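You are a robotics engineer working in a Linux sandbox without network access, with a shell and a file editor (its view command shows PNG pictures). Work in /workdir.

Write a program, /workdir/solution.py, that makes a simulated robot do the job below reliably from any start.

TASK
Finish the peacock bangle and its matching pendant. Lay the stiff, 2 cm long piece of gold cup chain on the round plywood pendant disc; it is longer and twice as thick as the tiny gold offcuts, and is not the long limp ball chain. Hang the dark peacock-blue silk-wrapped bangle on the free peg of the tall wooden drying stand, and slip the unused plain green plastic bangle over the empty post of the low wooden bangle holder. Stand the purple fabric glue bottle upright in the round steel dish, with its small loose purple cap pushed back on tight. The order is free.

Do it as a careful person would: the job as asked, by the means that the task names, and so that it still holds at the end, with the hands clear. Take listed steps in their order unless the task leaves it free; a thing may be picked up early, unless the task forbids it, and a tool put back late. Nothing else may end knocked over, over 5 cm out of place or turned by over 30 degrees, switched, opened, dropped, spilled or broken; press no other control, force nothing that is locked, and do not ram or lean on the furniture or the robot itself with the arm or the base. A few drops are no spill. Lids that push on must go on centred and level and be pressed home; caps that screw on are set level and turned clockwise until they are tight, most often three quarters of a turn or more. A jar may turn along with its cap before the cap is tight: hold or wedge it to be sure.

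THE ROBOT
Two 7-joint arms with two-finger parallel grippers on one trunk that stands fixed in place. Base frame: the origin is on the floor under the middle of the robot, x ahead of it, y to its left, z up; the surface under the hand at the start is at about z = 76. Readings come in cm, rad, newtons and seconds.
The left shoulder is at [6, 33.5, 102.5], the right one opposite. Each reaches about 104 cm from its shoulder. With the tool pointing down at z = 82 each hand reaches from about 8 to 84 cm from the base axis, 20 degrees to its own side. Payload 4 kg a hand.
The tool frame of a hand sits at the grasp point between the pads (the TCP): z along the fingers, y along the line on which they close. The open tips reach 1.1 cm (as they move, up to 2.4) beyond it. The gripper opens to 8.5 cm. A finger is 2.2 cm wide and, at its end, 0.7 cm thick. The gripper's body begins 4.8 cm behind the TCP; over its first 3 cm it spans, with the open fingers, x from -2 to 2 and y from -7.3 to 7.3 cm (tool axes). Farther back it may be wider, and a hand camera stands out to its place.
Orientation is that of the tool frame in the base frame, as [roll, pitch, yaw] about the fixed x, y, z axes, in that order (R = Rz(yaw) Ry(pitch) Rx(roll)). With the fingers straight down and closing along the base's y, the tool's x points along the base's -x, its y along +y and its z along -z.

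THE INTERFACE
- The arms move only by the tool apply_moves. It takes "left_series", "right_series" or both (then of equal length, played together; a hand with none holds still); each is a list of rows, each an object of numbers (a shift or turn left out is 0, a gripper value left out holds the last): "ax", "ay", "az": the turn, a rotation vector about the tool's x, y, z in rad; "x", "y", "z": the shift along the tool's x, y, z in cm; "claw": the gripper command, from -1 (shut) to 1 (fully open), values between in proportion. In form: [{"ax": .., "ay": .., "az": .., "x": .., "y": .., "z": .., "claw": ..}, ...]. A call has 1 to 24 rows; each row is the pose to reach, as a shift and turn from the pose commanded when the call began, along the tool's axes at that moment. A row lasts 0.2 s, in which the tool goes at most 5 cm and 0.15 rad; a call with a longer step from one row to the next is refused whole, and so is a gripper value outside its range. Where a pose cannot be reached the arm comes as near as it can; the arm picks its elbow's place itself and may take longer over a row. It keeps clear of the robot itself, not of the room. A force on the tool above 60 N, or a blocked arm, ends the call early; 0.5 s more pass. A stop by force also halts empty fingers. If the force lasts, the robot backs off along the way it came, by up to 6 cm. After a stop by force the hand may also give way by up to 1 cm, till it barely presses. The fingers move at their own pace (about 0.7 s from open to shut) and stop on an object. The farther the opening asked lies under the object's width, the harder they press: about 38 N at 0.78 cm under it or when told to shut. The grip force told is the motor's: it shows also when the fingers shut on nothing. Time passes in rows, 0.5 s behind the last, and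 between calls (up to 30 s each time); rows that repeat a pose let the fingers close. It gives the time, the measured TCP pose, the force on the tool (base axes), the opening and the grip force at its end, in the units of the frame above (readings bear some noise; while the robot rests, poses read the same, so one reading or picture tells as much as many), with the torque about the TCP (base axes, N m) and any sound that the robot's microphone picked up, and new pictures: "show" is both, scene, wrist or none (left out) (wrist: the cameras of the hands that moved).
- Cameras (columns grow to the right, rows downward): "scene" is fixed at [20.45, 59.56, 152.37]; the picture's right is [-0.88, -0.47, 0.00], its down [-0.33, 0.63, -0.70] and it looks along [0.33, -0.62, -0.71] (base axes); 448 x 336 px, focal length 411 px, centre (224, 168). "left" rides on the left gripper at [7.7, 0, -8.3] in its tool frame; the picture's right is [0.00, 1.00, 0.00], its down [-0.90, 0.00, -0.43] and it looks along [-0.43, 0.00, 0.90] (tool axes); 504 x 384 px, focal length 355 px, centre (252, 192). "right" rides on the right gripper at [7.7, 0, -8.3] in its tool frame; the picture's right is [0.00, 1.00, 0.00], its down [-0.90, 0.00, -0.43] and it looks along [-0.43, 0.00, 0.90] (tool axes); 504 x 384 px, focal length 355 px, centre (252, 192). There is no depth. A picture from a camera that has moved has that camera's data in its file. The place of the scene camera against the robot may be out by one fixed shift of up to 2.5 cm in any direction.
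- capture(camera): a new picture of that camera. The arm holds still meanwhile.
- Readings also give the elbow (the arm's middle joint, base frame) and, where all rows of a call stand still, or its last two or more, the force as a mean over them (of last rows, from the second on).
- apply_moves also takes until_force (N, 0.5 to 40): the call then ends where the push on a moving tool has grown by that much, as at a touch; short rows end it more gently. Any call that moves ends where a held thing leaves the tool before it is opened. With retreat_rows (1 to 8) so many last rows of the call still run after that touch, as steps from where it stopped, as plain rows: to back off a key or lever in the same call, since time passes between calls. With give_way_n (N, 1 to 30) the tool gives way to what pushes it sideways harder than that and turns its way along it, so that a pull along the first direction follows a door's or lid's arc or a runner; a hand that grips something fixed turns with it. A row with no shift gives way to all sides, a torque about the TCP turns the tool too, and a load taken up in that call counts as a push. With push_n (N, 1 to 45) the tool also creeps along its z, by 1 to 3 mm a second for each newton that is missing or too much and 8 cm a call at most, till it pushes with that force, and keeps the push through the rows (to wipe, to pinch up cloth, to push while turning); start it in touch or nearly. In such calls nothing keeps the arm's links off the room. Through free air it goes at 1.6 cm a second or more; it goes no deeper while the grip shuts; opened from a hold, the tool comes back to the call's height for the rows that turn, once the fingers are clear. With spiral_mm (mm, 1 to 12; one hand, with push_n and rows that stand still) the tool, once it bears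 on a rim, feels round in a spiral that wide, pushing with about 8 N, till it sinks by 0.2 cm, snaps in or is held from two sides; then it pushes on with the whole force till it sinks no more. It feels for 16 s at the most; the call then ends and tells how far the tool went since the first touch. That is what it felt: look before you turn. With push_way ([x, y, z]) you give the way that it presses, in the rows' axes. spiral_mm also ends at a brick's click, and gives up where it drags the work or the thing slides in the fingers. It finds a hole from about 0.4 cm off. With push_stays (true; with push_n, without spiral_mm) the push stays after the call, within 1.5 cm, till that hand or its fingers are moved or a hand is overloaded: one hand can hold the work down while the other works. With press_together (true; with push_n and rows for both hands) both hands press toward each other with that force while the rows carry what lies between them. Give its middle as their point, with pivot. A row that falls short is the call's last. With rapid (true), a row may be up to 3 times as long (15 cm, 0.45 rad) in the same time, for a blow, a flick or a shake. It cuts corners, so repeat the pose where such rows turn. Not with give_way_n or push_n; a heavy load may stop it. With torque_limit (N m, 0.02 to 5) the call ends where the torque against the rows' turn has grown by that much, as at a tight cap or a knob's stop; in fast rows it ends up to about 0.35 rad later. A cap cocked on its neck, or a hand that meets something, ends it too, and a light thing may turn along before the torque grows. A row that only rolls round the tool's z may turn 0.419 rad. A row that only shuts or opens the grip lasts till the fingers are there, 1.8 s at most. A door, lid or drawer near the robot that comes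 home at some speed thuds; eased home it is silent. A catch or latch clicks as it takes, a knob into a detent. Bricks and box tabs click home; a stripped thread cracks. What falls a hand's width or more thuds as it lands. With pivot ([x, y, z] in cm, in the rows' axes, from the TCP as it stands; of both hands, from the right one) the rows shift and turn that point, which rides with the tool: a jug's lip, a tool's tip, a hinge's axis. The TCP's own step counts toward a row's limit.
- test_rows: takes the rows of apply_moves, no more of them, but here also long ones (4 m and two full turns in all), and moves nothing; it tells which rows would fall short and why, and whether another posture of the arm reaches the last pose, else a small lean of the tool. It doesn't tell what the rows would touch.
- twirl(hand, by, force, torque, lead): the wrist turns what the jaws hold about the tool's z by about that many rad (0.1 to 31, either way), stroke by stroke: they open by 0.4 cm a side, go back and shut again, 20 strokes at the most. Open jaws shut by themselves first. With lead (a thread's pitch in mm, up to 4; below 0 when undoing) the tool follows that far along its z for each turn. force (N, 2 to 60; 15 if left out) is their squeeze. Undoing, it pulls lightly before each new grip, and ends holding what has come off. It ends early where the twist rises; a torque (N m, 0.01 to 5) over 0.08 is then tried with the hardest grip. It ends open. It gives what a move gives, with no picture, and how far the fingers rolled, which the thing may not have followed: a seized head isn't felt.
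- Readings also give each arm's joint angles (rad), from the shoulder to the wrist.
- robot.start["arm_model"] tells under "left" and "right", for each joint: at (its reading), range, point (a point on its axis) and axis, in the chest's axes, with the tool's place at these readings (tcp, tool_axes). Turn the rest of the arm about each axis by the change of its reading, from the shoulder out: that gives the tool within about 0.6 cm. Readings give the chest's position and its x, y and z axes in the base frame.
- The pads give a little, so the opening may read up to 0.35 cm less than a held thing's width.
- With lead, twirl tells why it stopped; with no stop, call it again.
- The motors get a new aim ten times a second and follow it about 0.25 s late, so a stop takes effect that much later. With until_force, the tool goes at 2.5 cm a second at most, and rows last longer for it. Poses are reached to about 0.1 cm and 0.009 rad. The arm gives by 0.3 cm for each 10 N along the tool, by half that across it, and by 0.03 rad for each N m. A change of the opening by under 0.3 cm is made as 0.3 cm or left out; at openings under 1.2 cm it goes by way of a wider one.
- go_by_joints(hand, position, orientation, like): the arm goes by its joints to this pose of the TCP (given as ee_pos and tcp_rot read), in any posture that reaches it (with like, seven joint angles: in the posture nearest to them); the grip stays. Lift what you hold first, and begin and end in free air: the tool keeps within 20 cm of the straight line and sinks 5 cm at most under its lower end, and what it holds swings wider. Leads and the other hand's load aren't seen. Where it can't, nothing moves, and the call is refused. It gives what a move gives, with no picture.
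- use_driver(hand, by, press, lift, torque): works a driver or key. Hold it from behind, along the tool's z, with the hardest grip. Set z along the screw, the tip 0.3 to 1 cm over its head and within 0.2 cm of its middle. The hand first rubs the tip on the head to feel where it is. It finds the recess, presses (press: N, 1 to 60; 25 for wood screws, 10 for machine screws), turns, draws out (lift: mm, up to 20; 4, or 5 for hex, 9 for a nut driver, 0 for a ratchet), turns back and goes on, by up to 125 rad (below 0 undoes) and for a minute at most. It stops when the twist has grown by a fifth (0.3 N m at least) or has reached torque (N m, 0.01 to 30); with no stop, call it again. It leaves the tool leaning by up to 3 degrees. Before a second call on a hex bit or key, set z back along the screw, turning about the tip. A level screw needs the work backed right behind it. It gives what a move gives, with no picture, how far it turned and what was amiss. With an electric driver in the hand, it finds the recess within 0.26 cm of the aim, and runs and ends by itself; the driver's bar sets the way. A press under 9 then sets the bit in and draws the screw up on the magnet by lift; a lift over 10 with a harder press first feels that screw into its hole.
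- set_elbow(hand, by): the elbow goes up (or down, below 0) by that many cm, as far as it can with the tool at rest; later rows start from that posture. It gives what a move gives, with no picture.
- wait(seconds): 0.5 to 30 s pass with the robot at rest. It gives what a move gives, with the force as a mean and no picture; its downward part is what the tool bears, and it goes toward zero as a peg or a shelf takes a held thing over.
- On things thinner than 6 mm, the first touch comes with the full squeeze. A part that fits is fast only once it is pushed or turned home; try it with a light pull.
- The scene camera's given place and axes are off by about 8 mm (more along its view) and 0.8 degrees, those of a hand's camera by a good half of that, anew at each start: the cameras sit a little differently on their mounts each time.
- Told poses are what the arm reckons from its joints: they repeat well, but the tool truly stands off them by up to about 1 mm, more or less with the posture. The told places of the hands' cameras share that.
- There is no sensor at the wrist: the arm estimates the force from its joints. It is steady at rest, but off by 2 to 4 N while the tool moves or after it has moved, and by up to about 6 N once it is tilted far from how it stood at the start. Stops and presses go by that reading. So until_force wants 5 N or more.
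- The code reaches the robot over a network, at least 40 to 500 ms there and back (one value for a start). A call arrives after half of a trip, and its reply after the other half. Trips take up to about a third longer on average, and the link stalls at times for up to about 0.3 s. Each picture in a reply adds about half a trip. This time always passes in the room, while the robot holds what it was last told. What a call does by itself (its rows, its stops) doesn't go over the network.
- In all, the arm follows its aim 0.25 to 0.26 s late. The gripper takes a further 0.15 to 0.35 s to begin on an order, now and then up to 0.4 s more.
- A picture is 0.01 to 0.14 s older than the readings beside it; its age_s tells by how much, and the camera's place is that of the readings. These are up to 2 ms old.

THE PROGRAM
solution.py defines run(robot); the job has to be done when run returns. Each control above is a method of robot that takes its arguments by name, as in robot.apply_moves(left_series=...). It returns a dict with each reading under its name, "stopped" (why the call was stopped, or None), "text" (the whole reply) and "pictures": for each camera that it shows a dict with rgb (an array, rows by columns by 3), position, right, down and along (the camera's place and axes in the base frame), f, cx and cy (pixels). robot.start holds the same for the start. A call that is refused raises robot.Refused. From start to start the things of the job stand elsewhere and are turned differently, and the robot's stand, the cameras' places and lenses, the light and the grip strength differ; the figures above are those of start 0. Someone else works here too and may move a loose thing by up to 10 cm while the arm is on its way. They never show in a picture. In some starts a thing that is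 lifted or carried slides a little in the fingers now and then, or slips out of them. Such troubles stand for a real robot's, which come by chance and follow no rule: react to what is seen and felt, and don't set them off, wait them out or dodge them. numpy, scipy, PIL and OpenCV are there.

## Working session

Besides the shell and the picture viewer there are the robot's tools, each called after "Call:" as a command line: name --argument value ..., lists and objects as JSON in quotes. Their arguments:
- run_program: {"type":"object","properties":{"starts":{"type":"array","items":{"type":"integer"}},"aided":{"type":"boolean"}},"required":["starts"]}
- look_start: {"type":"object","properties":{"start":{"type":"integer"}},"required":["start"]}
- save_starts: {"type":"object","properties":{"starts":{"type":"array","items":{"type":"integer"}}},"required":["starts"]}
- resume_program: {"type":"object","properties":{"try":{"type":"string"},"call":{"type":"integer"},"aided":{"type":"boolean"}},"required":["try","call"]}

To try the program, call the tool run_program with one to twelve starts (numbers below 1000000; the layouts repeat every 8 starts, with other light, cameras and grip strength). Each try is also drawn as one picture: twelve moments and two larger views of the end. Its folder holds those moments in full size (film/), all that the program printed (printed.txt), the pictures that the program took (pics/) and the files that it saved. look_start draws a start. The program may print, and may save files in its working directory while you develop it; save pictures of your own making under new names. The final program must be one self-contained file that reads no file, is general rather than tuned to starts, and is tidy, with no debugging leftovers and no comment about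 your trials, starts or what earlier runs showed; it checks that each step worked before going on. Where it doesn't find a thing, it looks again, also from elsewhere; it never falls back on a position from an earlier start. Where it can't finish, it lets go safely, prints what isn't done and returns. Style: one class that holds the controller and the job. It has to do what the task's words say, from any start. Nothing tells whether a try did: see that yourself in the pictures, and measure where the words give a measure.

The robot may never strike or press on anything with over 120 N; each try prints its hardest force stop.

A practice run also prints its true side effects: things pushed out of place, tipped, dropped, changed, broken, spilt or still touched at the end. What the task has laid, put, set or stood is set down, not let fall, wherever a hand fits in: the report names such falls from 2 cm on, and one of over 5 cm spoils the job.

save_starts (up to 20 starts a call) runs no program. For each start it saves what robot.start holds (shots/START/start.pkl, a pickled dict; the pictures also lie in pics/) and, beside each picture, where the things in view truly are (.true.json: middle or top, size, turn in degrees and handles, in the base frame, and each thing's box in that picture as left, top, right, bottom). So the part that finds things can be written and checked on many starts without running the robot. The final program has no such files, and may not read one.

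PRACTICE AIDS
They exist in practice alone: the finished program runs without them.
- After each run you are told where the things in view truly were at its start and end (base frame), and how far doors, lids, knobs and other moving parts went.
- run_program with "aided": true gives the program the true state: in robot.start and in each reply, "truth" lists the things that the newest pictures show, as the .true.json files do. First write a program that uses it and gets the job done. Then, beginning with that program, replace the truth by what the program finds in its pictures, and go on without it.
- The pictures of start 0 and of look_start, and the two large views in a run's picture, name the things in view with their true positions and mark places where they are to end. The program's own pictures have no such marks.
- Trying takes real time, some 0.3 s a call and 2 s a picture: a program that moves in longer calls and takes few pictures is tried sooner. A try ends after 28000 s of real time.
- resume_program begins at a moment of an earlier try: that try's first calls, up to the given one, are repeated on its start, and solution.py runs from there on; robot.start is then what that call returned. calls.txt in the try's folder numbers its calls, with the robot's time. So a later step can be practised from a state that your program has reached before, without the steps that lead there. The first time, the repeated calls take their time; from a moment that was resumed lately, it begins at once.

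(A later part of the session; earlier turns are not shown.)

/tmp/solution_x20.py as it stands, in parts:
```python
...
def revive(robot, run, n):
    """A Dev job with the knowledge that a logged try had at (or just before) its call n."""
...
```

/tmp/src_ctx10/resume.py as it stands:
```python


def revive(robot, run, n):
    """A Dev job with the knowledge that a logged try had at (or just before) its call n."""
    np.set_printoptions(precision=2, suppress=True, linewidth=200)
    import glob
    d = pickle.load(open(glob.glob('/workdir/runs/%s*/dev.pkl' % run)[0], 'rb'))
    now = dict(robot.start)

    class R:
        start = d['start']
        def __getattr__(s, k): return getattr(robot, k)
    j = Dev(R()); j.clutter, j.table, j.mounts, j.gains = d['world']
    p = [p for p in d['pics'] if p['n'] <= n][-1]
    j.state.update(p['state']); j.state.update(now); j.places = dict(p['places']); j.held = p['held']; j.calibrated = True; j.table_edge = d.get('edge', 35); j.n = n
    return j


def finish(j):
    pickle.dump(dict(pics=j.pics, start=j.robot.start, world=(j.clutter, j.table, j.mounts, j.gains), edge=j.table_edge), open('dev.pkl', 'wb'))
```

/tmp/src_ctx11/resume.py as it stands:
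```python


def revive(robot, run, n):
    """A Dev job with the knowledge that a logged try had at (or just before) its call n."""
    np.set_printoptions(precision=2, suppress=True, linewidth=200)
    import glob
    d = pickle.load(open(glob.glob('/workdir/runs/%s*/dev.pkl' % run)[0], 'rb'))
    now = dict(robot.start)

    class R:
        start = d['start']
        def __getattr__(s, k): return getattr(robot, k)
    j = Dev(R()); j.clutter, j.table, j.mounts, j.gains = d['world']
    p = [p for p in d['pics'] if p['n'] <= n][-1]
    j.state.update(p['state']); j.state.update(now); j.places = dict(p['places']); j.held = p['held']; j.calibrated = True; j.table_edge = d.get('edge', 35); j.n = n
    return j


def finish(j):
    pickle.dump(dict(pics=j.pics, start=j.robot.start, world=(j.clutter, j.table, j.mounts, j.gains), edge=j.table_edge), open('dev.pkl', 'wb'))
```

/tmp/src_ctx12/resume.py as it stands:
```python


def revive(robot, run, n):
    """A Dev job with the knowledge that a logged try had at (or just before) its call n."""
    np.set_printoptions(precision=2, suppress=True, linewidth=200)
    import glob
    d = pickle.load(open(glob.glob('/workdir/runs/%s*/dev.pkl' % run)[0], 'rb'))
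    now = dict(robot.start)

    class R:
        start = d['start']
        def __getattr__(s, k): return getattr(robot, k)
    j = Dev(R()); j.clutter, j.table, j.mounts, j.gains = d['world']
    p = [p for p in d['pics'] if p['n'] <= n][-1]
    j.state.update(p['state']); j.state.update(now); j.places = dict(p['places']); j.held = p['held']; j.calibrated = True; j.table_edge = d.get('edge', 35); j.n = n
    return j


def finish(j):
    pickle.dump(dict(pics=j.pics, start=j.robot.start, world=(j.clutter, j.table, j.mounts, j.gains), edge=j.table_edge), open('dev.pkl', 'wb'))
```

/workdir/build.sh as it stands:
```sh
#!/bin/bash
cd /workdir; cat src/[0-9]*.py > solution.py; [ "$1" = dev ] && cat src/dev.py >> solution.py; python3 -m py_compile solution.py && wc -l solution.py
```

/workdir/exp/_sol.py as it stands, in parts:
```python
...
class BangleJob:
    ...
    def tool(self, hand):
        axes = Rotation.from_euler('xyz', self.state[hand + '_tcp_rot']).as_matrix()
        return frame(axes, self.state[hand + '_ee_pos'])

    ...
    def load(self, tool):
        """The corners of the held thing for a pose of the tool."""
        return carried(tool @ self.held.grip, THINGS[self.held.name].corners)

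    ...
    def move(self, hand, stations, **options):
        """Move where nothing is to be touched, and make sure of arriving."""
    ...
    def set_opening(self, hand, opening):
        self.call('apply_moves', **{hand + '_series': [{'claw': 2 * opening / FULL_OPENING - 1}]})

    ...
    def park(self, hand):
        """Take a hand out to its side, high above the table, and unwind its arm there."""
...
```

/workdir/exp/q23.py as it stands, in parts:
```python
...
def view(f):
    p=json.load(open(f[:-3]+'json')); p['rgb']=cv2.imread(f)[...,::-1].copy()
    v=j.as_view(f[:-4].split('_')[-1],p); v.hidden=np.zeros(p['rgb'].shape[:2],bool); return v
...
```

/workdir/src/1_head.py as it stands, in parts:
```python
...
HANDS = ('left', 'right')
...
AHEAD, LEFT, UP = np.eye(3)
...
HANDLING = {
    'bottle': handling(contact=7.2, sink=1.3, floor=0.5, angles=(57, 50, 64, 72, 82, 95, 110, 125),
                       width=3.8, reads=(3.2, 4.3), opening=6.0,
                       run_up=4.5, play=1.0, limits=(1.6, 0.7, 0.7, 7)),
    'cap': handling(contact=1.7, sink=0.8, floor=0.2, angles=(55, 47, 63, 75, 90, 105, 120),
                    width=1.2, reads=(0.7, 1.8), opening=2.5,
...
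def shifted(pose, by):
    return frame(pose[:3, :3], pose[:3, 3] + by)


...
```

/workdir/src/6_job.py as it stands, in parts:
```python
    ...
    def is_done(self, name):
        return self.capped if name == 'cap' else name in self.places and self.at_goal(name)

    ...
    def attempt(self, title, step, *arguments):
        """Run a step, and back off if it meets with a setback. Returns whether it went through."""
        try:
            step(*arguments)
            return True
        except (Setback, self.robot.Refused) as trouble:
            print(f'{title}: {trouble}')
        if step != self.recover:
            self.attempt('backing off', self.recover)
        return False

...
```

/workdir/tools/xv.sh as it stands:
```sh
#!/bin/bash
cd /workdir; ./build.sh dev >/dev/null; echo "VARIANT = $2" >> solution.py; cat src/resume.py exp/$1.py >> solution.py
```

View /workdir/runs/082_start118/film.png

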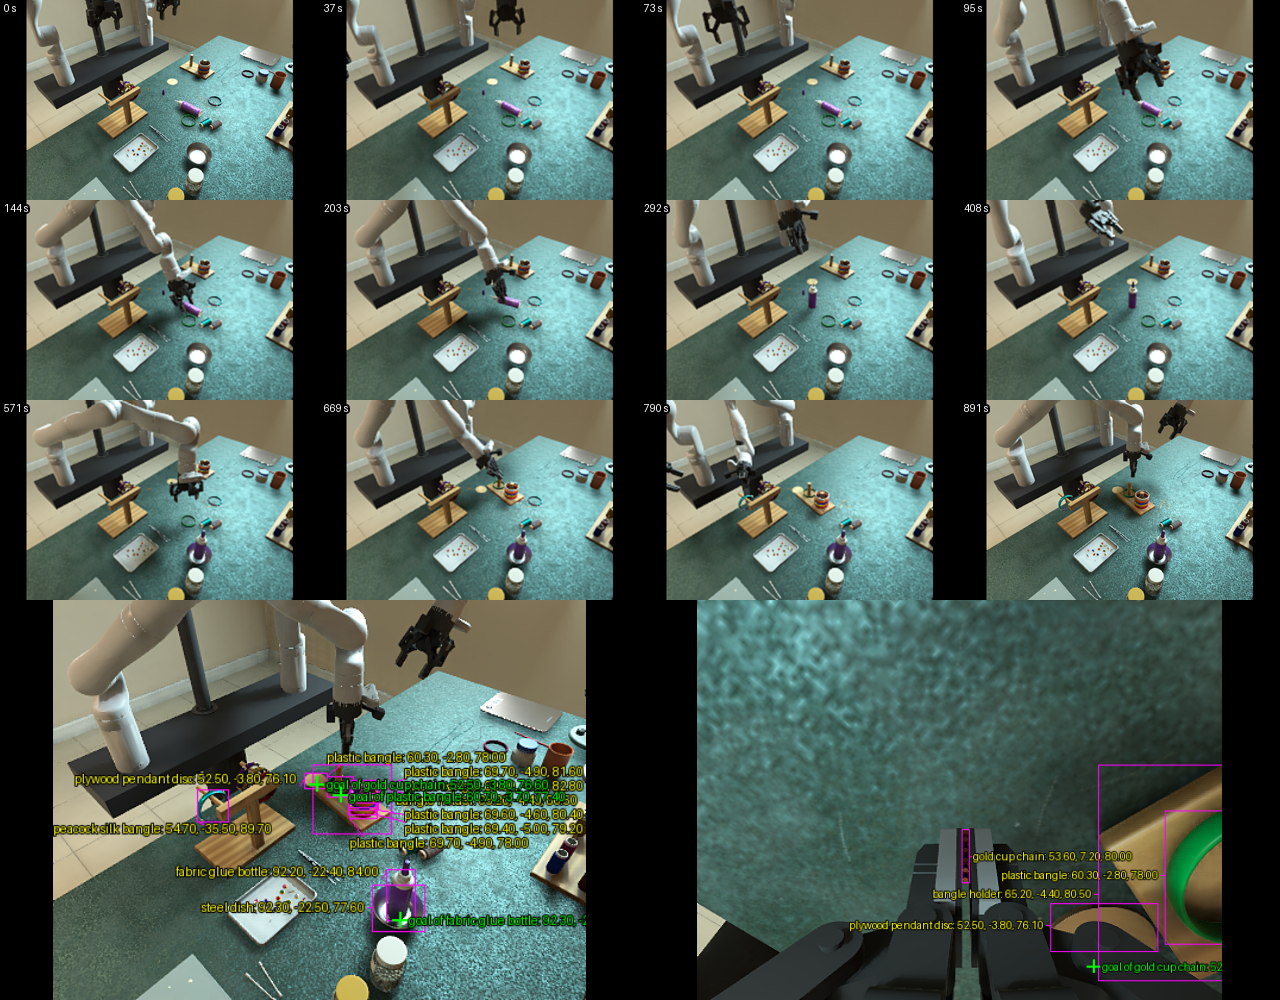

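```bash
cd /workdir; sed -n 296,345p runs/082_start118/calls.txt | tr '\n' ';'; echo; cd runs/082_start118/pics; python3 ../../../tools/sheet.py /workdir/view/a.png 4 333_right.png 336_right.png 340_right.png 345_right.png 352_right.png 357_left.png 360_left.png 363_left.png 370_left.png 373_left.png 376_left.png 408_left.png; python3 - <<'E'
import json,glob
for f in sorted(glob.glob('*.json')):
    if 320<int(f[:3])<380:
        d=json.load(open(f)); print(f,{k:(v if not isinstance(v,list) else [round(x,2) for x in v]) for k,v in d.items() if k in('position','along','time_s')})
E
ls ../film; sed -n 1,367p /workdir/src/3_vision.py
```

```text
296 601.7 s apply_moves;297 602.1 s capture;298 603.9 s apply_moves;299 606.9 s apply_moves;300 608.8 s wait;301 610.9 s apply_moves;302 612.3 s test_rows;303 614.0 s apply_moves;304 614.4 s capture;305 615.8 s apply_moves;306 616.5 s test_rows;307 621.1 s apply_moves;308 623.0 s apply_moves;309 623.4 s capture;310 624.3 s test_rows;311 629.9 s apply_moves;312 630.2 s capture;313 631.1 s test_rows;314 632.8 s apply_moves;315 633.2 s capture;316 635.6 s wait;317 636.7 s apply_moves;318 637.4 s test_rows;319 642.8 s apply_moves;320 644.2 s apply_moves;321 644.6 s capture;322 645.7 s test_rows;323 651.0 s apply_moves;324 651.4 s capture;325 652.2 s test_rows;326 653.9 s apply_moves;327 654.3 s capture;328 656.8 s wait;329 657.4 s test_rows;330 661.7 s apply_moves;331 663.7 s test_rows;332 669.4 s apply_moves;333 671.3 s wait;334 672.5 s test_rows;335 675.4 s apply_moves;336 677.3 s wait;337 679.1 s test_rows;338 680.3 s apply_moves;339 682.2 s wait;340 683.8 s test_rows;341 687.1 s apply_moves;342 689.0 s wait;343 691.3 s test_rows;344 696.0 s apply_moves;345 700.4 s set_elbow;
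333_right.json {'position': [74.81, -9.58, 96.79], 'along': [0.16, -0.05, -0.99]}
336_right.json {'position': [79.8, -10.97, 89.38], 'along': [0.16, -0.03, -0.99]}
340_right.json {'position': [79.82, -11.03, 92.39], 'along': [0.16, -0.04, -0.99]}
345_right.json {'position': [51.38, 25.21, 100.99], 'along': [0.26, 0.26, -0.93]}
352_right.json {'position': [51.24, 25.24, 101.16], 'along': [0.26, 0.26, -0.93]}
357_left.json {'position': [56.67, 50.4, 109.18], 'along': [0.0, -0.72, -0.7]}
360_left.json {'position': [69.26, 22.69, 115.78], 'along': [-0.41, 0.11, -0.9]}
363_left.json {'position': [69.26, 22.57, 115.8], 'along': [-0.41, 0.11, -0.9]}
370_left.json {'position': [56.76, 50.42, 109.17], 'along': [-0.0, -0.72, -0.7]}
373_left.json {'position': [69.28, 22.71, 115.74], 'along': [-0.41, 0.11, -0.9]}
376_left.json {'position': [69.29, 22.63, 115.83], 'along': [-0.41, 0.12, -0.9]}
00_0s.png
01_37s.png
02_73s.png
03_95s.png
04_144s.png
05_203s.png
06_292s.png
07_408s.png
08_571s.png
09_669s.png
10_790s.png
11_891s.png
    # -------------------------------------------------------------------------------- pictures

    def as_view(self, hand, picture):
        """A picture with its camera's pose and the robot's own shape at that moment."""
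        axes = np.column_stack([picture[key] for key in ('right', 'down', 'along')])
        lens = np.array([[picture['f'], 0, picture['cx'] - 0.5],
                         [0, picture['f'], picture['cy'] - 0.5], [0, 0, 1]])
        return Record(hand=hand, rgb=picture['rgb'], lens=lens, cues=None, hidden=None,
                      told=frame(axes, picture['position']),
                      robot_parts=[part for h in HANDS for part in self.arm_parts(h, 0.15)])

    def capture(self, hand):
        return self.as_view(hand, self.call('capture', camera=hand)['pictures'][hand])

    def camera(self, view):
        return view.told @ self.mounts[view.hand]

    def projector(self, view):
        """The 3 x 4 matrix from the base frame to a picture's homogeneous pixels."""
        return view.lens @ np.linalg.inv(self.camera(view))[:3]

    def cover(self, view, parts):
        """The pixels that some convex parts cover."""
        canvas, projector = np.zeros(view.rgb.shape[:2], np.uint8), self.projector(view)
        for corners in parts:
            seen = carried(projector, corners)
            if seen[:, 2].min() > 1:
                paint(canvas, seen[:, :2] / seen[:, 2:], 1)
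        return canvas > 0

    def cue(self, view, colour):
        if view.cues is None:
            view.cues = colour_cues(view.rgb, self.gains[view.hand])
        return view.cues[colour]

    def telling(self, view, name):
        """The pixels that count for or against a thing's main colour."""
        shape = THINGS[name]
        main = self.cue(view, shape.colours[0])
        return np.all([self.cue(view, colour) <= main + 0.2 for colour in shape.vague], axis=0)

    def hidden(self, view, parts=()):
        """The pixels that the robot or some more parts cover."""
        if view.hidden is None:
            view.hidden = self.cover(view, view.robot_parts)
        return view.hidden | self.cover(view, parts)

    def calibrate(self, views):
        """Find how the hand cameras sit, and the table's height, from its grain in many views."""
        for hand in HANDS:
            self.gains[hand] = white_balance([view.rgb for view in views if view.hand == hand])
        sift, matcher = cv2.SIFT_create(1500, contrastThreshold=0.01), cv2.BFMatcher()
        features = []
        for view in views:
            table = cv2.blur(self.cue(view, 'thing'), (9, 9)) < 0.2
            grey = cv2.cvtColor(view.rgb, cv2.COLOR_RGB2GRAY)
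            keys, codes = sift.detectAndCompute(grey, table.astype(np.uint8))
            if len(keys) >= 10:
                pixels = np.array([[key.pt[0] - 0.25, key.pt[1] - 0.25, 1] for key in keys])
                features.append((view, pixels @ np.linalg.inv(view.lens).T, codes))

        def apply(errors):
            for hand, error in zip(HANDS, errors[:12].reshape(2, 6)):
                self.mounts[hand] = frame(turn(error[3:]), error[:3])
            self.table = TABLE_HEIGHT + errors[12]

        def on_table(view, rays):
            camera = self.camera(view)
            rays = rays @ camera[:3, :3].T
            return camera[:2, 3] + rays[:, :2] * (self.table - camera[2, 3]) / rays[:, 2:]

        pairs = []
        for (one, rays, codes), (two, other_rays, other_codes) in \
                itertools.combinations(features, 2):
            matches = np.array([(best.queryIdx, best.trainIdx) for best, second
                                in matcher.knnMatch(codes, other_codes, k=2)
                                if best.distance < 0.8 * second.distance], int).reshape(-1, 2)
            a, b = rays[matches[:, 0]], other_rays[matches[:, 1]]
            spots, other_spots = on_table(one, a), on_table(two, b)
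            near = np.flatnonzero(np.linalg.norm(spots - other_spots, axis=1) < 4)
            if len(near) >= 10:
                agree = cv2.estimateAffine2D(spots[near], other_spots[near],
                                             ransacReprojThreshold=0.2)[1]
                kept = self.random.permutation(near[agree.ravel() > 0])[:40]
                if len(kept) >= 10:
                    pairs.append((one, a[kept], two, b[kept]))

        def residuals(errors):
            apply(errors)
            expected = np.array(([0.5] * 3 + [0.01] * 3) * 2 + [0.04])
            return np.concatenate([(on_table(one, a) - on_table(two, b)).ravel()
                                   for one, a, two, b in pairs] + [0.1 * errors / expected])

        apply(least_squares(residuals, np.zeros(13), loss='soft_l1', f_scale=0.1).x)

    def from_above(self, view, image, height, cell):
        """A picture laid out on a level plane over the work area; rows run along y."""
        (x0, x1), (y0, y1) = WORK_AREA
        plane = np.array([[cell, 0, x0], [0, cell, y0], [0, 0, height], [0, 0, 1]])
        size = int((x1 - x0) / cell), int((y1 - y0) / cell)
        return cv2.warpPerspective(image.astype(np.float32), self.projector(view) @ plane, size,
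                                   flags=cv2.INTER_LINEAR | cv2.WARP_INVERSE_MAP)

    def fused(self, views, layers, height, cell):
        """The mean of (values, validity) layers on a level plane, and how many views see it."""
        total = sum(self.from_above(view, np.dstack([values * valid, valid]), height, cell)
                    for view, (values, valid) in zip(views, layers))
        return total[..., 0] / np.maximum(total[..., 1], 0.5), total[..., 1]

    def map_clutter(self, views):
        """Carve away all space through which the table is seen; what stays is in the way."""
        cell, heights = 0.5, self.table + np.arange(0.5, 20, 0.8)
        layers = [(self.cue(view, 'thing') > 0.5,
                   ~binary_dilation(self.hidden(view, self.known_parts()), iterations=4))
                  for view in views]
        share, count = np.stack([self.fused(views, layers, z, cell) for z in heights], axis=-1)
        solid = np.logical_and.accumulate((share > 0.8) & (count > 0.9), axis=2)
        bare = ((share[..., 0] < 0.3) & (count[..., 0] > 0.9)).sum(axis=0) * cell > 20
        self.table_edge = WORK_AREA[0][0] + bare.argmax() * cell
        solid[:, :bare.argmax() + 3] = False                 # the floor before that edge
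        y, x, z = np.nonzero(solid & ~binary_erosion(solid))
        self.clutter = np.column_stack([WORK_AREA[0][0] + x * cell, WORK_AREA[1][0] + y * cell,
                                        heights[z]])

    # -------------------------------------------------------------------------- fitting outlines

    def purple_ground(self, view):
        """The pixels in which the bottle's label, or its image in the dish, may show."""
        label, *neck = (carried(self.places['bottle'], part) for _, part in THINGS['bottle'].parts)
        parts = [label]
        if self.is_done('bottle'):
            parts.append(carried(self.places['dish'], THINGS['dish'].corners))
        ground = binary_dilation(self.cover(view, parts), iterations=5)
        return ground & ~binary_erosion(self.cover(view, neck), iterations=5)

    def patch(self, view, name, pose, margin):
        """A cut of a view round a thing: its colour cues, and where they can be believed."""
        shape, projector = THINGS[name], self.projector(view)
        seen = carried(projector, carried(pose, shape.corners))
        if seen[:, 2].min() < 2:
            return None
        pixels, per_cm = seen[:, :2] / seen[:, 2:], view.lens[0, 0] / seen[:, 2].mean()
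        low, high = pixels.min(axis=0) - margin * per_cm, pixels.max(axis=0) + margin * per_cm
        if (high < 0).any() or (low > view.rgb.shape[1::-1]).any():
            return None
        zoom = 140 / (high - low).max()
        cut = np.array([[zoom, 0, -zoom * low[0]], [0, zoom, -zoom * low[1]], [0, 0, 1]])
        size = tuple(int(length) for length in (high - low) * zoom + 1)
        eye = self.camera(view)[:3, 3]
        parts = CAPPED_BOTTLE if name == 'bottle' and self.capped else shape.parts
        others, layers = self.known_parts(but=name), []
        for colour in shape.colours + ['thing']:
            own = carried(pose, np.concatenate(
                [corners for cue, corners in parts if colour in (cue, 'thing')]))
            farthest, lowest = np.linalg.norm(own - eye, axis=1).max(), own[:, 2].min()
            before = [part for part in others if colour in ('wood', 'thing') or (
                part[:, 2].max() > lowest + 0.3
                and np.linalg.norm(part - eye, axis=1).min() < farthest)]
            cue, valid = self.cue(view, colour), ~self.hidden(view, before)
            if colour in ('purple', 'green'):                # the robot never has these colours
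                valid |= (cue > 0.5) & ~self.cover(view, before)
            if colour == shape.colours[0]:
                valid &= self.telling(view, name)
            if self.held and self.held.name == name == 'cap':
                valid &= ~self.purple_ground(view)
            layers.append(cv2.warpAffine(np.dstack([cue * valid, valid]), cut[:2], size))
        eye = carried(np.linalg.inv(pose), eye)
        parts = sorted(parts, reverse=True, key=lambda part: np.linalg.norm(
            eye - np.clip(eye, part[1].min(axis=0), part[1].max(axis=0))))
        ends = np.cumsum([len(corners) for _, corners in parts])
        patch = Record(projector=cut @ projector, per_cm=per_cm * zoom, detail=per_cm,
                       hits=np.array(layers)[:-1, ..., 0], valid=np.array(layers)[:-1, ..., 1],
                       clutter=layers[-1][..., 0],
                       corners=np.concatenate([corners for _, corners in parts]),
                       parts=[(shape.colours.index(colour) + 1, slice(end - len(corners), end))
                              for (colour, corners), end in zip(parts, ends)])
        labels = self.outline(patch, pose)
        patch.visible = self.inside(labels, patch.valid) / max((labels > 0).sum(), 1)
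        return patch

    @staticmethod
    def outline(patch, pose):
        """The thing drawn into a patch: 0 outside, else the number of the part's colour."""
        seen = carried(patch.projector @ pose, patch.corners)
        pixels = seen[:, :2] / np.maximum(seen[:, 2:], 1)
        labels = np.zeros(patch.valid.shape[1:], np.uint8)
        for label, corners in patch.parts:
            paint(labels, pixels[corners], label)
        return labels

    @staticmethod
    def inside(labels, layers):
        return sum(float(np.vdot(layer, (labels == i + 1).astype(np.float32)))
                   for i, layer in enumerate(layers))

    def fit(self, name, pose, views, spread, axes=np.eye(3)):
        """Move a thing's outline onto its colours in the best of the views.

        spread gives the errors to expect in three shifts along and three turns about the given
        axes; 0 holds one fixed. The match is the share of the outline that has the thing's
        colours, less the share of its surroundings that has them too.
        """
        spread = np.array(spread, float)
        if THINGS[name].round_when_upright:
            spread[3:] *= abs(pose[:3, 2] @ axes) < 0.99
        margin = 0.8 + 1.5 * spread[:3].max() + 0.3 * spread[3:].max() * THINGS[name].size
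        patches = [patch for patch in (self.patch(view, name, pose, margin) for view in views)
                   if patch and patch.visible > 0.08]
        patches = sorted(patches, key=lambda p: -p.visible ** 2 * p.detail)[:5]
        if not patches:
            return Record(pose=pose, match=0.0, visible=0.0, coloured=0.0, cluttered=0.0)
        free, middle = np.flatnonzero(spread), carried(pose, THINGS[name].middle)
        area = sum(self.inside(self.outline(p, pose), p.valid) / p.per_cm ** 2 for p in patches)

        def moved(steps):
            change = np.zeros(6)
            change[free] = steps * spread[free]
            rotation = turn(axes @ change[3:])
            return frame(rotation, middle - rotation @ middle + axes @ change[:3]) @ pose

        def misfit(steps, weights):
            trial = moved(steps)
            gain = sum(self.inside(self.outline(patch, trial), layers) / patch.per_cm ** 2
                       for patch, layers in zip(patches, weights))
            return 0.005 * steps @ steps - gain / area

        steps = np.zeros(len(free))
        for blur, stride in ((0.5 * spread[:3].max(), 0.7), (0.02, 0.2)) if len(free) else ():
            weights = [[cv2.GaussianBlur(layer, (0, 0), blur * patch.per_cm)
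                        for layer in 2 * patch.hits - patch.valid] for patch in patches]
            simplex = np.vstack([steps, steps + stride * np.eye(len(free))])
            steps = minimize(misfit, steps, (weights,), 'Nelder-Mead', options=dict(
                initial_simplex=simplex, xatol=0.03, fatol=1, maxfev=50 * len(free))).x
        pose, sums = moved(steps), np.zeros(8)
        for patch in patches:
            labels = self.outline(patch, pose)
            gap = cv2.distanceTransform((labels == 0).astype(np.uint8), cv2.DIST_L2, 3)
            rim = (gap > 0.25 * patch.per_cm) & (gap < 0.8 * patch.per_cm)
            sums += np.array([self.inside(labels, patch.hits), self.inside(labels, patch.valid),
                              patch.hits[0][rim].sum(), patch.valid[0][rim].sum(),
                              patch.clutter[rim].sum(), rim.sum(), patch.hits[0][labels == 1].sum(),
                              (labels > 0).sum()]) / patch.per_cm ** 2
        hits, valid, rim_hits, rim_valid, rim_clutter, rim_whole, main_hits, whole = sums
        match = hits / (valid + 1e-6) - THINGS[name].aloof * rim_hits / (rim_valid + 1e-6)
        return Record(pose=pose, match=match, cluttered=rim_clutter / (rim_whole + 1e-6),
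                      visible=valid / (whole + 1e-6), coloured=main_hits / (whole + 1e-6))

    def plainest_fit(self, name, pose, views, spreads, axes=np.eye(3)):
        """The best of some fits with ever more freedom; a freer one has to match clearly better."""
        fits = [self.fit(name, pose, views, spread, axes) for spread in spreads]
        return fits[np.argmax([fit.match - 0.1 * rank for rank, fit in enumerate(fits)])]

    def guesses(self, name, views):
        """Poses in which a thing's shape from above suits its main colour, the best first."""
        shape = THINGS[name]
        cell = min(0.4, shape.size / 16)
        alike = [carried(pose, corners) for other, pose in self.known().items()
                 for colour, corners in THINGS[other].parts if colour == shape.colours[0]]
        layers = [(self.cue(view, shape.colours[0]),
                   self.telling(view, name) & ~self.hidden(view, alike)) for view in views]
        reach = int((shape.size / 2 + 1.5) / cell)
        found = []
        for rest, lift in shape.rests:
            height = self.table + lift + shape.level * rest[2, 2]
            colour, count = self.fused(views, layers, height, cell)
            turns = 1 if shape.round_when_upright and rest is UPRIGHT else 24
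            poses, scores = [], []
            for yaw in np.arange(turns) * 2 * np.pi / turns:
                axes = turn(UP * yaw) @ rest
                pose = frame(axes, -(axes @ shape.middle) * [1, 1, 0])
                stamp = np.zeros((2 * reach + 1, 2 * reach + 1), np.uint8)
                for cue, corners in shape.parts:
                    if cue == shape.colours[0] and corners[:, 2].min() < shape.level:
                        paint(stamp, carried(pose, corners)[:, :2] / cell + reach, 1)
                gap = cv2.distanceTransform(1 - stamp, cv2.DIST_L2, 3) * cell
                rim = (gap > 0.2) & (gap < 0.5 + 2 * cell)
                kernel = (stamp / stamp.sum() - shape.aloof * rim / rim.sum()).astype(np.float32)
                scores.append(cv2.filter2D(colour, -1, kernel, borderType=cv2.BORDER_CONSTANT))
                poses.append(pose)
            best = np.max(scores, axis=0) * np.clip(0.4 + 0.3 * count, 0, 1)
            for _ in range(3):
                y, x = np.unravel_index(best.argmax(), best.shape)
                if best[y, x] < 0.15:
                    break
                index = np.argmax([score[y, x] for score in scores])
                place = [WORK_AREA[0][0] + x * cell, WORK_AREA[1][0] + y * cell, self.table + lift]
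                for i in {index, (index + turns // 2) % turns}:
                    found.append((best[y, x], shifted(poses[i], place)))
                cv2.circle(best, (int(x), int(y)), int(0.5 * shape.size / cell), 0, -1)
        found.sort(key=lambda guess: -guess[0])
        return [pose for score, pose in found if score > 0.5 * found[0][0]][:10]

    def search(self, name, views):
        """Find a thing anywhere in some views, and note where it is. True if it was found."""
        self.places.pop(name, None)
        views = [view for view in views if view.told[2, 2] < -0.55]
        fits = [self.fit(name, pose, views, RESTING) for pose in self.guesses(name, views)]
        if name in DESTINATIONS and name != 'chain':
            if fits:                                         # it may lean on something
                best = max(fits, key=lambda fit: fit.match)
                fits.append(self.fit(name, best.pose, views, LOOSE))
                fits[-1].match -= 0.1
            if DESTINATIONS[name] in self.places:            # or have fallen into its place
                goal = self.goal(name)
                pose = frame(turn(swing(UP, goal.axis)), goal.place)
                fits.append(self.plainest_fit(name, pose, views, (RESTING, LOOSE)))
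                fits[-1].match -= 0.05
        ranks = [fit.match * min(1, 2 * fit.visible, 8 * fit.coloured) - 0.5 * fit.cluttered
                 - self.unlikeliness(name, fit.pose) for fit in fits]
        if fits and max(ranks) > LEAST_MATCH:
            self.adopt(name, fits[np.argmax(ranks)].pose)
            self.clutter = self.clutter[from_thing(self.clutter, name, self.places[name]) > 0.5]
        return name in self.places

    def unlikeliness(self, name, pose):
        """What counts against a find: to be far from the last sight, out of reach or misleading."""
        middle = carried(pose, THINGS[name].middle)
        distance = np.linalg.norm((middle - self.last_seen.get(name, middle))[:2])
        return (0.2 * ramp(distance, 12, 24) + 0.3 * ramp(np.hypot(*middle[:2]), 92, 104)
                + 0.15 * self.times_misled(name, pose))

    def times_misled(self, name, pose):
        """How often a find at about this place has led to nothing."""
        shape = THINGS[name]
        return sum(other == name and from_thing(carried(pose, [shape.middle]), name, lead)[0] < 1
                   for other, lead in self.false_leads)

    def pale_streaks(self, view, circles, ground):
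        """How much paler than round about it is along (radius, height) circles of the green bangle.

        ground is the picture's channel that is strong in what the circles are seen against.
        """
        pose = self.known()['green']
        points = carried(pose, revolved(np.multiply(circles, [1, np.sign(pose[2, 2])]), BEARINGS))
        seen = carried(self.projector(view), points)
        pixels = (seen[:, 1::-1] / seen[:, 2:]).T.reshape(2, len(circles), -1)
        image = cv2.GaussianBlur(view.rgb, (0, 0), 0.6) + 10.0
        pale = map_coordinates(image[..., RED] / image[..., ground], pixels, order=1)
        hidden = map_coordinates(self.hidden(view), pixels, order=0, cval=1)
        return np.where(hidden, 0, pale - median_filter(pale, (1, 21), mode='wrap'))

    def thread_end(self, view):
        """The way from the green bangle's middle to the longest end of a thread on it, or None."""
        on_top = self.pale_streaks(view, np.linspace((2.95, 0.7), (3.35, 0.42), 5), BLUE)
        beside = self.pale_streaks(view, np.linspace((3.9, -0.15), (4.3, -0.55), 4), BLUE)
        across = maximum_filter1d(on_top, 5, mode='wrap').mean(axis=0)
        length = maximum_filter1d(beside, 13, mode='wrap').sum(axis=0)
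        crossed = across > max(0.09, 0.4 * across.max())
        ways = revolved([(1, 0)], BEARINGS) @ self.places['green'][:3, :3].T
        for tried in self.plucked[-2:-1]:                    # the last pinch on the same side
            length -= ways @ tried > 0.98
        return ways[crossed][(length + 0.3 * across)[crossed].argmax()] if crossed.any() else None

    def confirm(self, name, views, spreads=(RESTING,), least=0):
        """Whether a thing is still seen about where it was; if so its pose is refined."""
        fit = self.plainest_fit(name, self.places[name], views, spreads)
        if fit.match < max(least, LEAST_MATCH) or fit.visible < 0.1:
            return False
        self.adopt(name, fit.pose)
        return True

    def adopt(self, name, pose):
        self.places[name] = pose
        if name == 'bottle' and self.at_goal(name):          # the dish's floor is level
            x, y, _ = carried(pose, THINGS[name].middle)
            self.places[name] = frame(UPRIGHT, [x, y, self.goal(name).place[2]])
```

View /workdir/view/a.png

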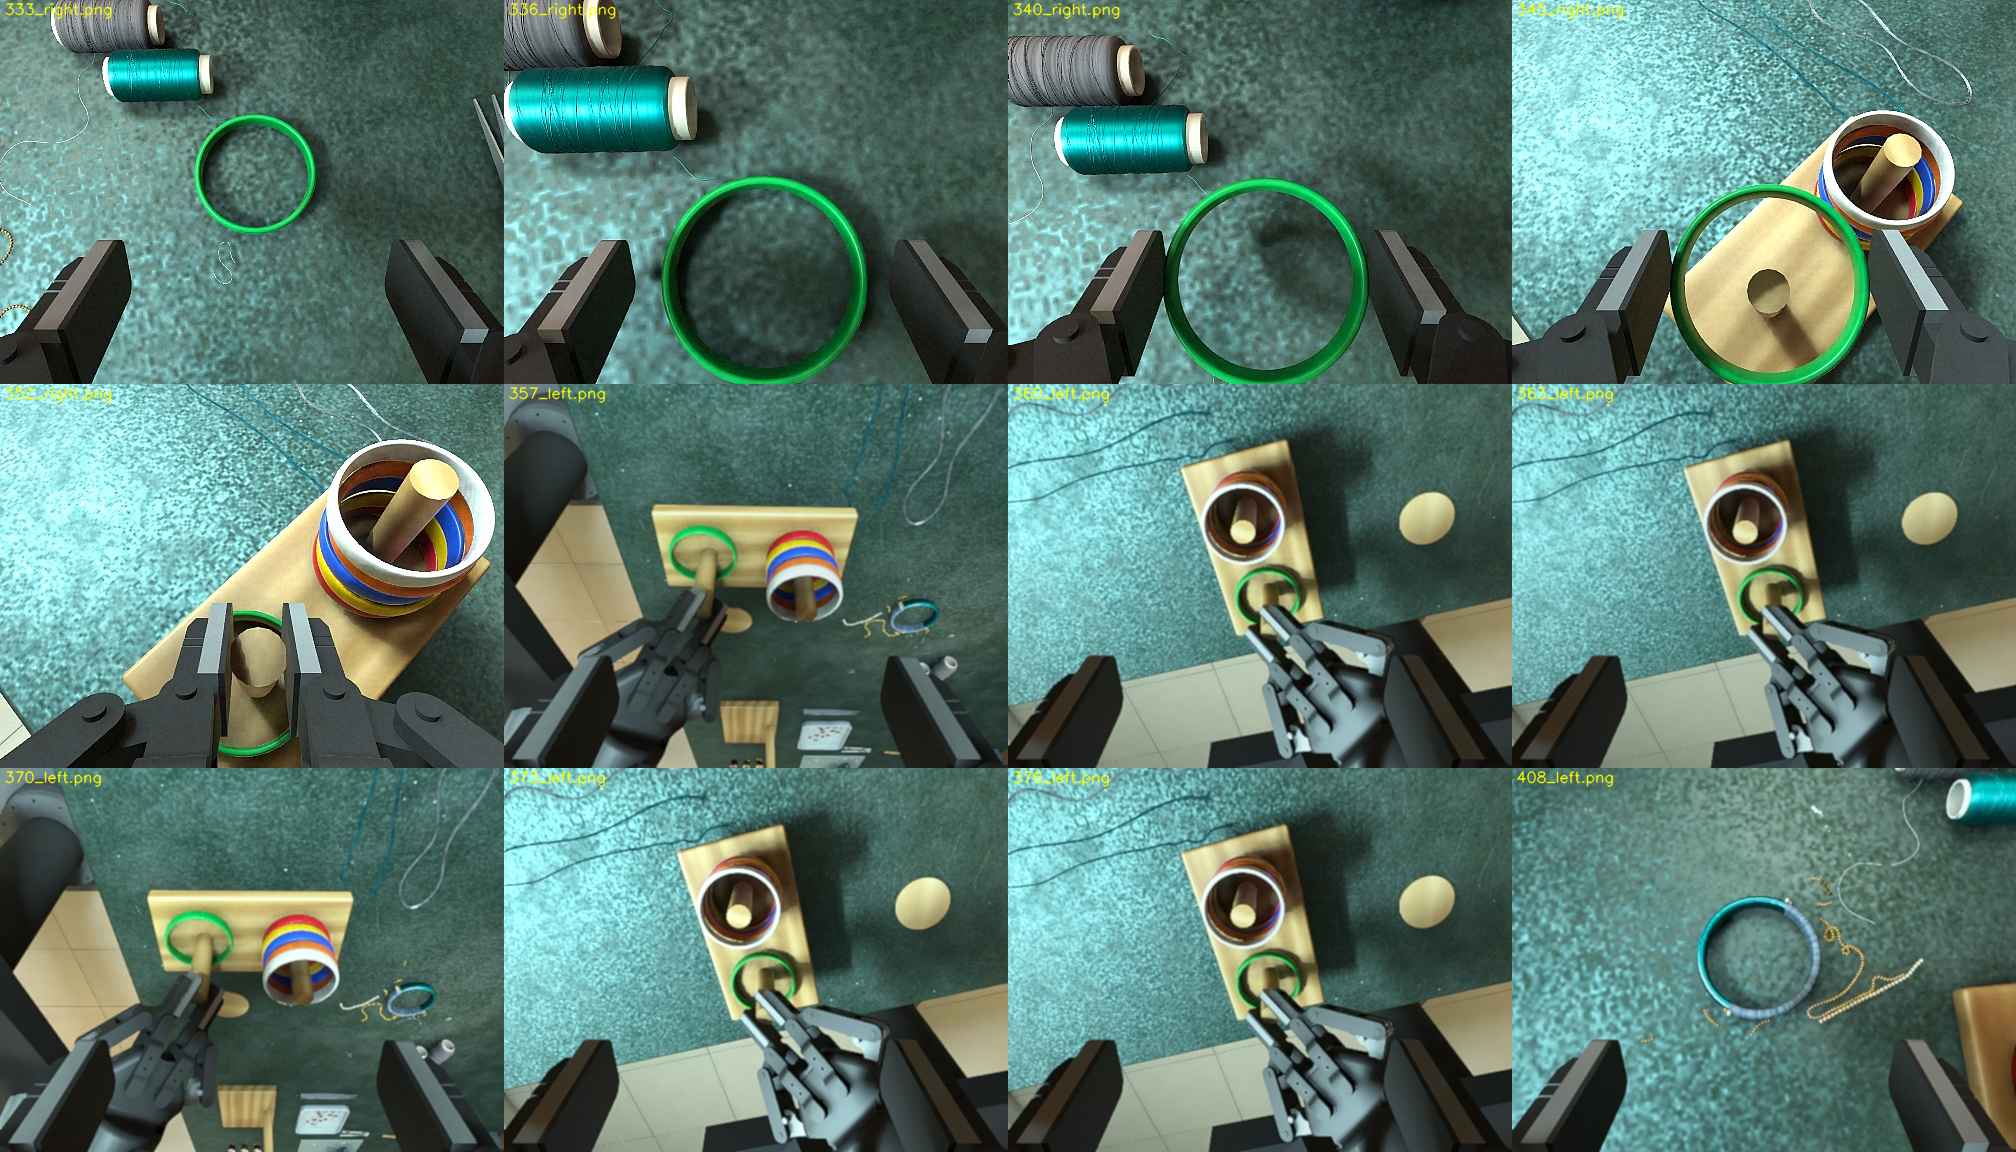

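```bash
cd /workdir; grep -n "^HANDLING" -B12 -A24 src/1_head.py; grep -n "feels_held" src/*.py; grep -h " w[0-9]" runs/069_start*/log.txt | awk '{for(i=1;i<=NF;i++) if($i ~ /^w[0-9]/ && $(i+1) ~ /^g[0-9]/){g=substr($(i+1),2)+0; if(g>5) print substr($i,2,3)}}' | sort -n | uniq -c | tr '\n' ';'; sed -n 1,60p src/4_plan.py
```

```text
69-    floor: how high they stay over its underside.
70-    angles: between the fingers and its axis, the best first.
71-    width: where it is gripped; reads: the openings that prove a grip.
72-    opening, squeeze: the openings asked before and while it is held.
73-    convincing: the match that tells it from its look-alikes in a close view.
74-    nods: the tilts at which it may be let go, as it rights itself from them.
75-    run_up: the straight last stretch of a placing; play: the error that may be taken out unseen.
76-    limits: how far it may end beside, short of and past its goal, and how many degrees askew.
77-    """
78-    return Record(squeeze=squeeze, nods=nods, convincing=convincing, **more)
79-
80-
81:HANDLING = {
82-    'bottle': handling(contact=7.2, sink=1.3, floor=0.5, angles=(57, 50, 64, 72, 82, 95, 110, 125),
83-                       width=3.8, reads=(3.2, 4.3), opening=6.0,
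84-                       run_up=4.5, play=1.0, limits=(1.6, 0.7, 0.7, 7)),
85-    'cap': handling(contact=1.7, sink=0.8, floor=0.2, angles=(55, 47, 63, 75, 90, 105, 120),
86-                    width=1.2, reads=(0.7, 1.8), opening=2.5,
87-                    run_up=4.1, play=0.15, limits=(0.7, 0.9, 0.9, 15)),
88-    'green': handling(contact=0, sink=0.6, floor=0.12, angles=(27, 35, 43, 50),
89-                      width=6.8, reads=(6.0, 7.4), opening=8.3, nods=(0, -6, 6, -12, 12),
90-                      run_up=10.0, play=1.5, limits=(3.0, 1.0, 1.0, 25)),
91-    'peacock': handling(contact=0, sink=0.6, floor=0.12, angles=(35, 27, 43, 50),
92-                        width=6.9, reads=(4.2, 5.9), opening=8.5, squeeze=4.8, nods=(0, -8, 8),
93-                        run_up=7.0, play=1.0, limits=(1.7, 3.0, 5.0, 60)),
94-    'chain': handling(contact=0.2, sink=0, floor=0.4, angles=(0, 8, 16, 24, 32),
95-                      width=0.37, reads=(0.28, 0.6), opening=1.6, convincing=0.68,
96-                      run_up=3.5, play=1.5, limits=(1.8, 0.7, 0.7, 20)),
97-}
98-
99-
100-# ---------------------------------------------------------------------------------- geometry
101-
102-def frame(axes=np.eye(3), place=(0, 0, 0)):
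103-    pose = np.eye(4)
104-    pose[:3, :3], pose[:3, 3] = axes, place
105-    return pose
src/2_core.py:53:    def feels_held(self):
src/5_move.py:27:            if self.is_laden(hand) and not self.feels_held():
src/6_job.py:85:        if not self.feels_held():
src/6_job.py:127:        if not (self.feels_held() and rule.reads[0] < self.opening(hand) < rule.reads[1]):
src/6_job.py:325:        if self.held and not self.feels_held():
     22 0.0;     56 0.3;    136 1.1;    224 3.8;     26 5.0;     46 5.1;      6 5.2;      2 5.3;      9 6.7;     51 6.8;    # -------------------------------------------------------------------------------- planning

    def posture(self, hand, tool):
        """The arm for a tool pose with its elbow at the highest, and how near its limits it is."""
        arm = self.arms[hand]
        wrist = tool[:3, 3] - arm.hand * tool[:3, 2]
        span = wrist - arm.shoulder
        stretch = np.linalg.norm(span)
        length = np.clip(stretch, 15, arm.upper + arm.fore - 0.01)
        lift = corner_angle(arm.upper, length, arm.fore)
        bend = np.pi - corner_angle(arm.upper, arm.fore, length)
        azimuth, pitch = np.arctan2(span[1], span[0]), np.arccos(span[2] / stretch) - lift
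        upper_arm = turn(UP * azimuth) @ turn(LEFT * pitch)
        rest = (upper_arm @ turn(LEFT * bend)).T @ tool[:3, :3] * [-1, -1, 1]
        fifth = wrapped(2 * np.arctan2(rest[1, 2], rest[0, 2])) / 2
        sixth = np.arctan2(rest[0, 2] * np.cos(fifth) + rest[1, 2] * np.sin(fifth), rest[2, 2])
        twist = np.arctan2(rest[1, 0] - rest[0, 1], rest[0, 0] + rest[1, 1])
        seventh = wrapped(twist - fifth)
        nearness = ramp(np.array([stretch, stretch, abs(sixth), max(abs(twist), abs(seventh))]),
                        np.array([68, 31, 1.7, 2.4]), np.array([72.9, 26, 1.98, 2.9]))
        strain = 2 * nearness @ nearness + 0.06 * twist ** 2 + 0.3 * abs(np.sin(fifth) * sixth)
        side = SIDE[hand]                                    # the right arm is a mirror image
        return Record(joints=[-side * azimuth, pitch, 0, bend, side * fifth, sixth, side * seventh],
                      twist=twist, azimuth=azimuth, span=span, stretch=stretch, wrist=wrist,
                      elbow=arm.shoulder + arm.upper * upper_arm[:, 2],
                      strain=strain if nearness.max() < 1 else np.inf)

    def obstacles(self, but=None, arm=None):
        """Points on all that lies on the table, and on an arm if one is named."""
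        clouds = [carried(pose, THINGS[name].points)
                  for name, pose in self.places.items() if name != but]
        if arm:
            clouds.append(skin(self.arm_parts(arm, 2), 2.5))
            if self.is_laden(arm):
                clouds.append(carried(self.known()[self.held.name], THINGS[self.held.name].points))
        return np.concatenate([self.clutter] + clouds)

    def crowding(self, hand, tool, boxes, points, extra=0.0, laden=False):
        """The cost of how near hand, arm and load come to obstacles; TOUCH or more if they hit."""
        room = boxes.room + extra
        local = (points - tool[:3, 3]) @ tool[:3, :3]
        bulk = boxes.half + (boxes.radius + room)[:, None]
        local = local[((local > (boxes.middle - bulk).min(axis=0))
                       & (local < (boxes.middle + bulk).max(axis=0))).all(axis=1)]
        beyond = np.maximum(abs(local[:, None] - boxes.middle) - boxes.half, 0)
        gaps = np.sqrt((beyond ** 2).sum(axis=2).min(axis=0, initial=1e4))
        heights = tool[2, 3] + boxes.middle @ tool[2, :3] - boxes.half @ abs(tool[2, :3])
        finger_tips = boxes.room < 1                         # these may go down to the table
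        gaps = np.minimum(gaps, np.where(finger_tips, 100, heights - self.table)) - boxes.radius
        posture = self.posture(hand, tool)
        high = points[points[:, 2] > min(posture.wrist[2], posture.elbow[2]) - 10]
        links = [from_segment(high, posture.elbow, end).min(initial=100) - LINK_RADIUS
                 for end in (posture.wrist, self.arms[hand].shoulder)]
        load = from_thing(points, self.held.name, tool @ self.held.grip) if laden else []
        gaps = np.append(gaps, links + [np.min(load, initial=100)])
        room = np.append(boxes.room, [3, 3, 0.9])
        short = np.clip(1 - gaps / (room + extra), 0, 1)
        return 2 * short @ short + np.where(room < 1, TOUCH / 5, TOUCH) @ (gaps < 0.05)

    def cheapest(self, hand, options, trouble):
```

```bash
cd /workdir; grep -n "squeeze\|squash" src/[0-9]*.py; python3 - <<'E'
p='src/1_head.py'; s=open(p).read()
old="""                      width=6.8, reads=(6.0, 7.4), opening=8.3, nods=(0, -6, 6, -12, 12),
                      run_up=10.0, play=1.5, limits=(3.0, 1.0, 1.0, 25)),
"""
new="""                      width=6.8, reads=(6.0, 7.4), opening=8.3,
                      squeeze=5.0,                           # shut, they might catch the post
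                      nods=(0, -6, 6, -12, 12), run_up=10.0, play=1.5, limits=(3.0, 1.0, 1.0, 25)),
"""
assert old in s; open(p,'w').write(s.replace(old,new))
p='src/3_vision.py'; s=open(p).read()
old="""        views = [view for view in views if view.told[2, 2] < -0.55]
"""
new=old+"""        if not views:
            return False
"""
assert old in s; open(p,'w').write(s.replace(old,new))
p='src/6_job.py'; s=open(p).read()
old="""        except (Setback, self.robot.Refused) as trouble:
"""
new="""        except Exception as trouble:                         # whatever it is, the job goes on
"""
assert old in s; open(p,'w').write(s.replace(old,new))
E
awk 'length>100' src/[0-9]*.py; grep -n "== \(put\|bring_in\|line_up\|lift\)\|PLAN green\|FIT holder" runs/069_start88/log.txt | head -30; sed -n 83,90p src/dev.py
```

```text
src/1_head.py:65:def handling(squeeze=0, nods=(0,), convincing=0, **more):
src/1_head.py:72:    opening, squeeze: the openings asked before and while it is held.
src/1_head.py:78:    return Record(squeeze=squeeze, nods=nods, convincing=convincing, **more)
src/1_head.py:92:                        width=6.9, reads=(4.2, 5.9), opening=8.5, squeeze=4.8, nods=(0, -8, 8),
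src/2_core.py:57:    def squash(self):
src/2_core.py:60:        return self.opening(self.held.hand) / rule.width if rule.squeeze else 1
src/6_job.py:89:        squash = np.diag([1, self.squash(), 1, 1])
src/6_job.py:91:            pose = tool @ self.held.grip @ squash
src/6_job.py:94:                self.held.grip = np.linalg.inv(tool) @ fit.pose @ np.linalg.inv(squash)
src/6_job.py:123:        self.set_opening(hand, rule.squeeze)
src/6_job.py:243:        beyond = BANGLE_BORE * (self.squash() - 1) if name in BANGLES else 1    # these aren't felt
41: 69    95 FIT holder  [51.96 26.11 80.44] ax [1. 0. 0.] d [0. 0. 0.] 0deg m0.95 v0.95 c0.04
57: 80   127 == lift 
99:120   183 FIT holder  [51.94 26.02 80.44] ax [ 1.   -0.01  0.  ] d [-0.03 -0.09  0.  ] 0deg m0.89 v0.36 c0.04
115:130   200 == lift 
117:131   202 == put cap
134:148   224 == bring_in cap
166:181   285 == lift 
168:182   287 == put bottle
197:211   324 == bring_in bottle
208:220   334 PLAN green ('right', np.float64(0.7))
229:242   385 PLAN green ('right', np.float64(0.9))
240:251   404 == lift 
244:253   405 == put green
250:258   423 FIT holder  [51.76 26.04 80.44] ax [1.   0.01 0.  ] d [-0.2  -0.06  0.  ] 0deg m0.97 v0.70 c0.02
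252:259   425 == bring_in green
255:262   432 FIT holder  [51.8  25.96 80.44] ax [1. 0. 0.] d [ 0.04 -0.09  0.  ] 0deg m0.99 v0.44 c0.00
275:279   464 == lift 
277:280   465 == put peacock
291:294   514 == bring_in peacock
317:319   555 == lift 
319:320   557 == put chain
325:326   567 == bring_in chain
def run(robot):
    np.set_printoptions(precision=2, suppress=True, linewidth=200)
    job = Dev(robot)
    try:
        job.work()
    finally:
        job.note('END cpu %.0f' % time.process_time())
        pickle.dump(dict(pics=job.pics, start=robot.start, world=(job.clutter, job.table, job.mounts, job.gains), edge=job.table_edge), open('dev.pkl', 'wb'))
```

```bash
cd /workdir; sed -n 240,244p runs/069_start88/calls.txt; sed -n 226,232p runs/069_start88/log.txt | cut -c1-120; cat > exp/x22.py <<'E'


def run(robot):
    j = revive(robot, '069_start88', 246); j.n = 0; j.capped = True; j.plucked = [AHEAD]
    true_bring_in = j.bring_in
    def bring_in(name, tool, goal):
        hand = j.held.hand; j.bring_in = true_bring_in
        j.move(hand, [shifted(j.tool(hand), -4.5 * UP)])
        j.set_opening(hand, 8.3); j.set_opening(hand, HANDLING[name].squeeze)
        true_bring_in(name, tool, goal)
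    j.bring_in = bring_in
    for _ in range(5):
        if not j.is_done('green'):
            j.attempt('green', j.advance, 'green')
    print('done', j.is_done('green'))
    j.attempt('no views', j.search, 'disc', [])
    for hand in HANDS: j.park(hand)
E
tools/xv.sh x22 0
```

```text
240 381.8 s apply_moves
241 383.4 s wait
242 385.1 s apply_moves
243 392.5 s apply_moves
244 392.7 s test_rows
240   382   . r 1  [68.16 -6.35 78.59] hd54 t0 w1.99 g0.1 F [ 0  1 -2] q [ 0.4  1.1 -0.1  0.8  0.1  1.2 -1.1] e120  
240   382 SETBACK green bangle a thread had to be laid aside first
242   385   . r 6  [68.15 -6.35 84.29] hd-126 t0 w1.99 g0.0 F [-1  2  0] q [ 0.4  1.1 -0.1  0.7  0.1  1.3 -1.1] e122  
242   385 PLAN green ('right', np.float64(0.9))
242   385 == pick green
243   392   . r 1  [68.14 -6.36 84.26] hd-126 t0 w8.36 g0.0 F [-1  2  0] q [ 0.4  1.1 -0.1  0.7  0.1  1.3 -1.1] e122  
245   396   . r 12  [68.37 -8.85 85.48] hd-15 t35 w8.36 g0.0 F [-3  0 -2] q [ 0.7  0.8  0.3  1.5  0.5  0.5 -1.3] e131  
```

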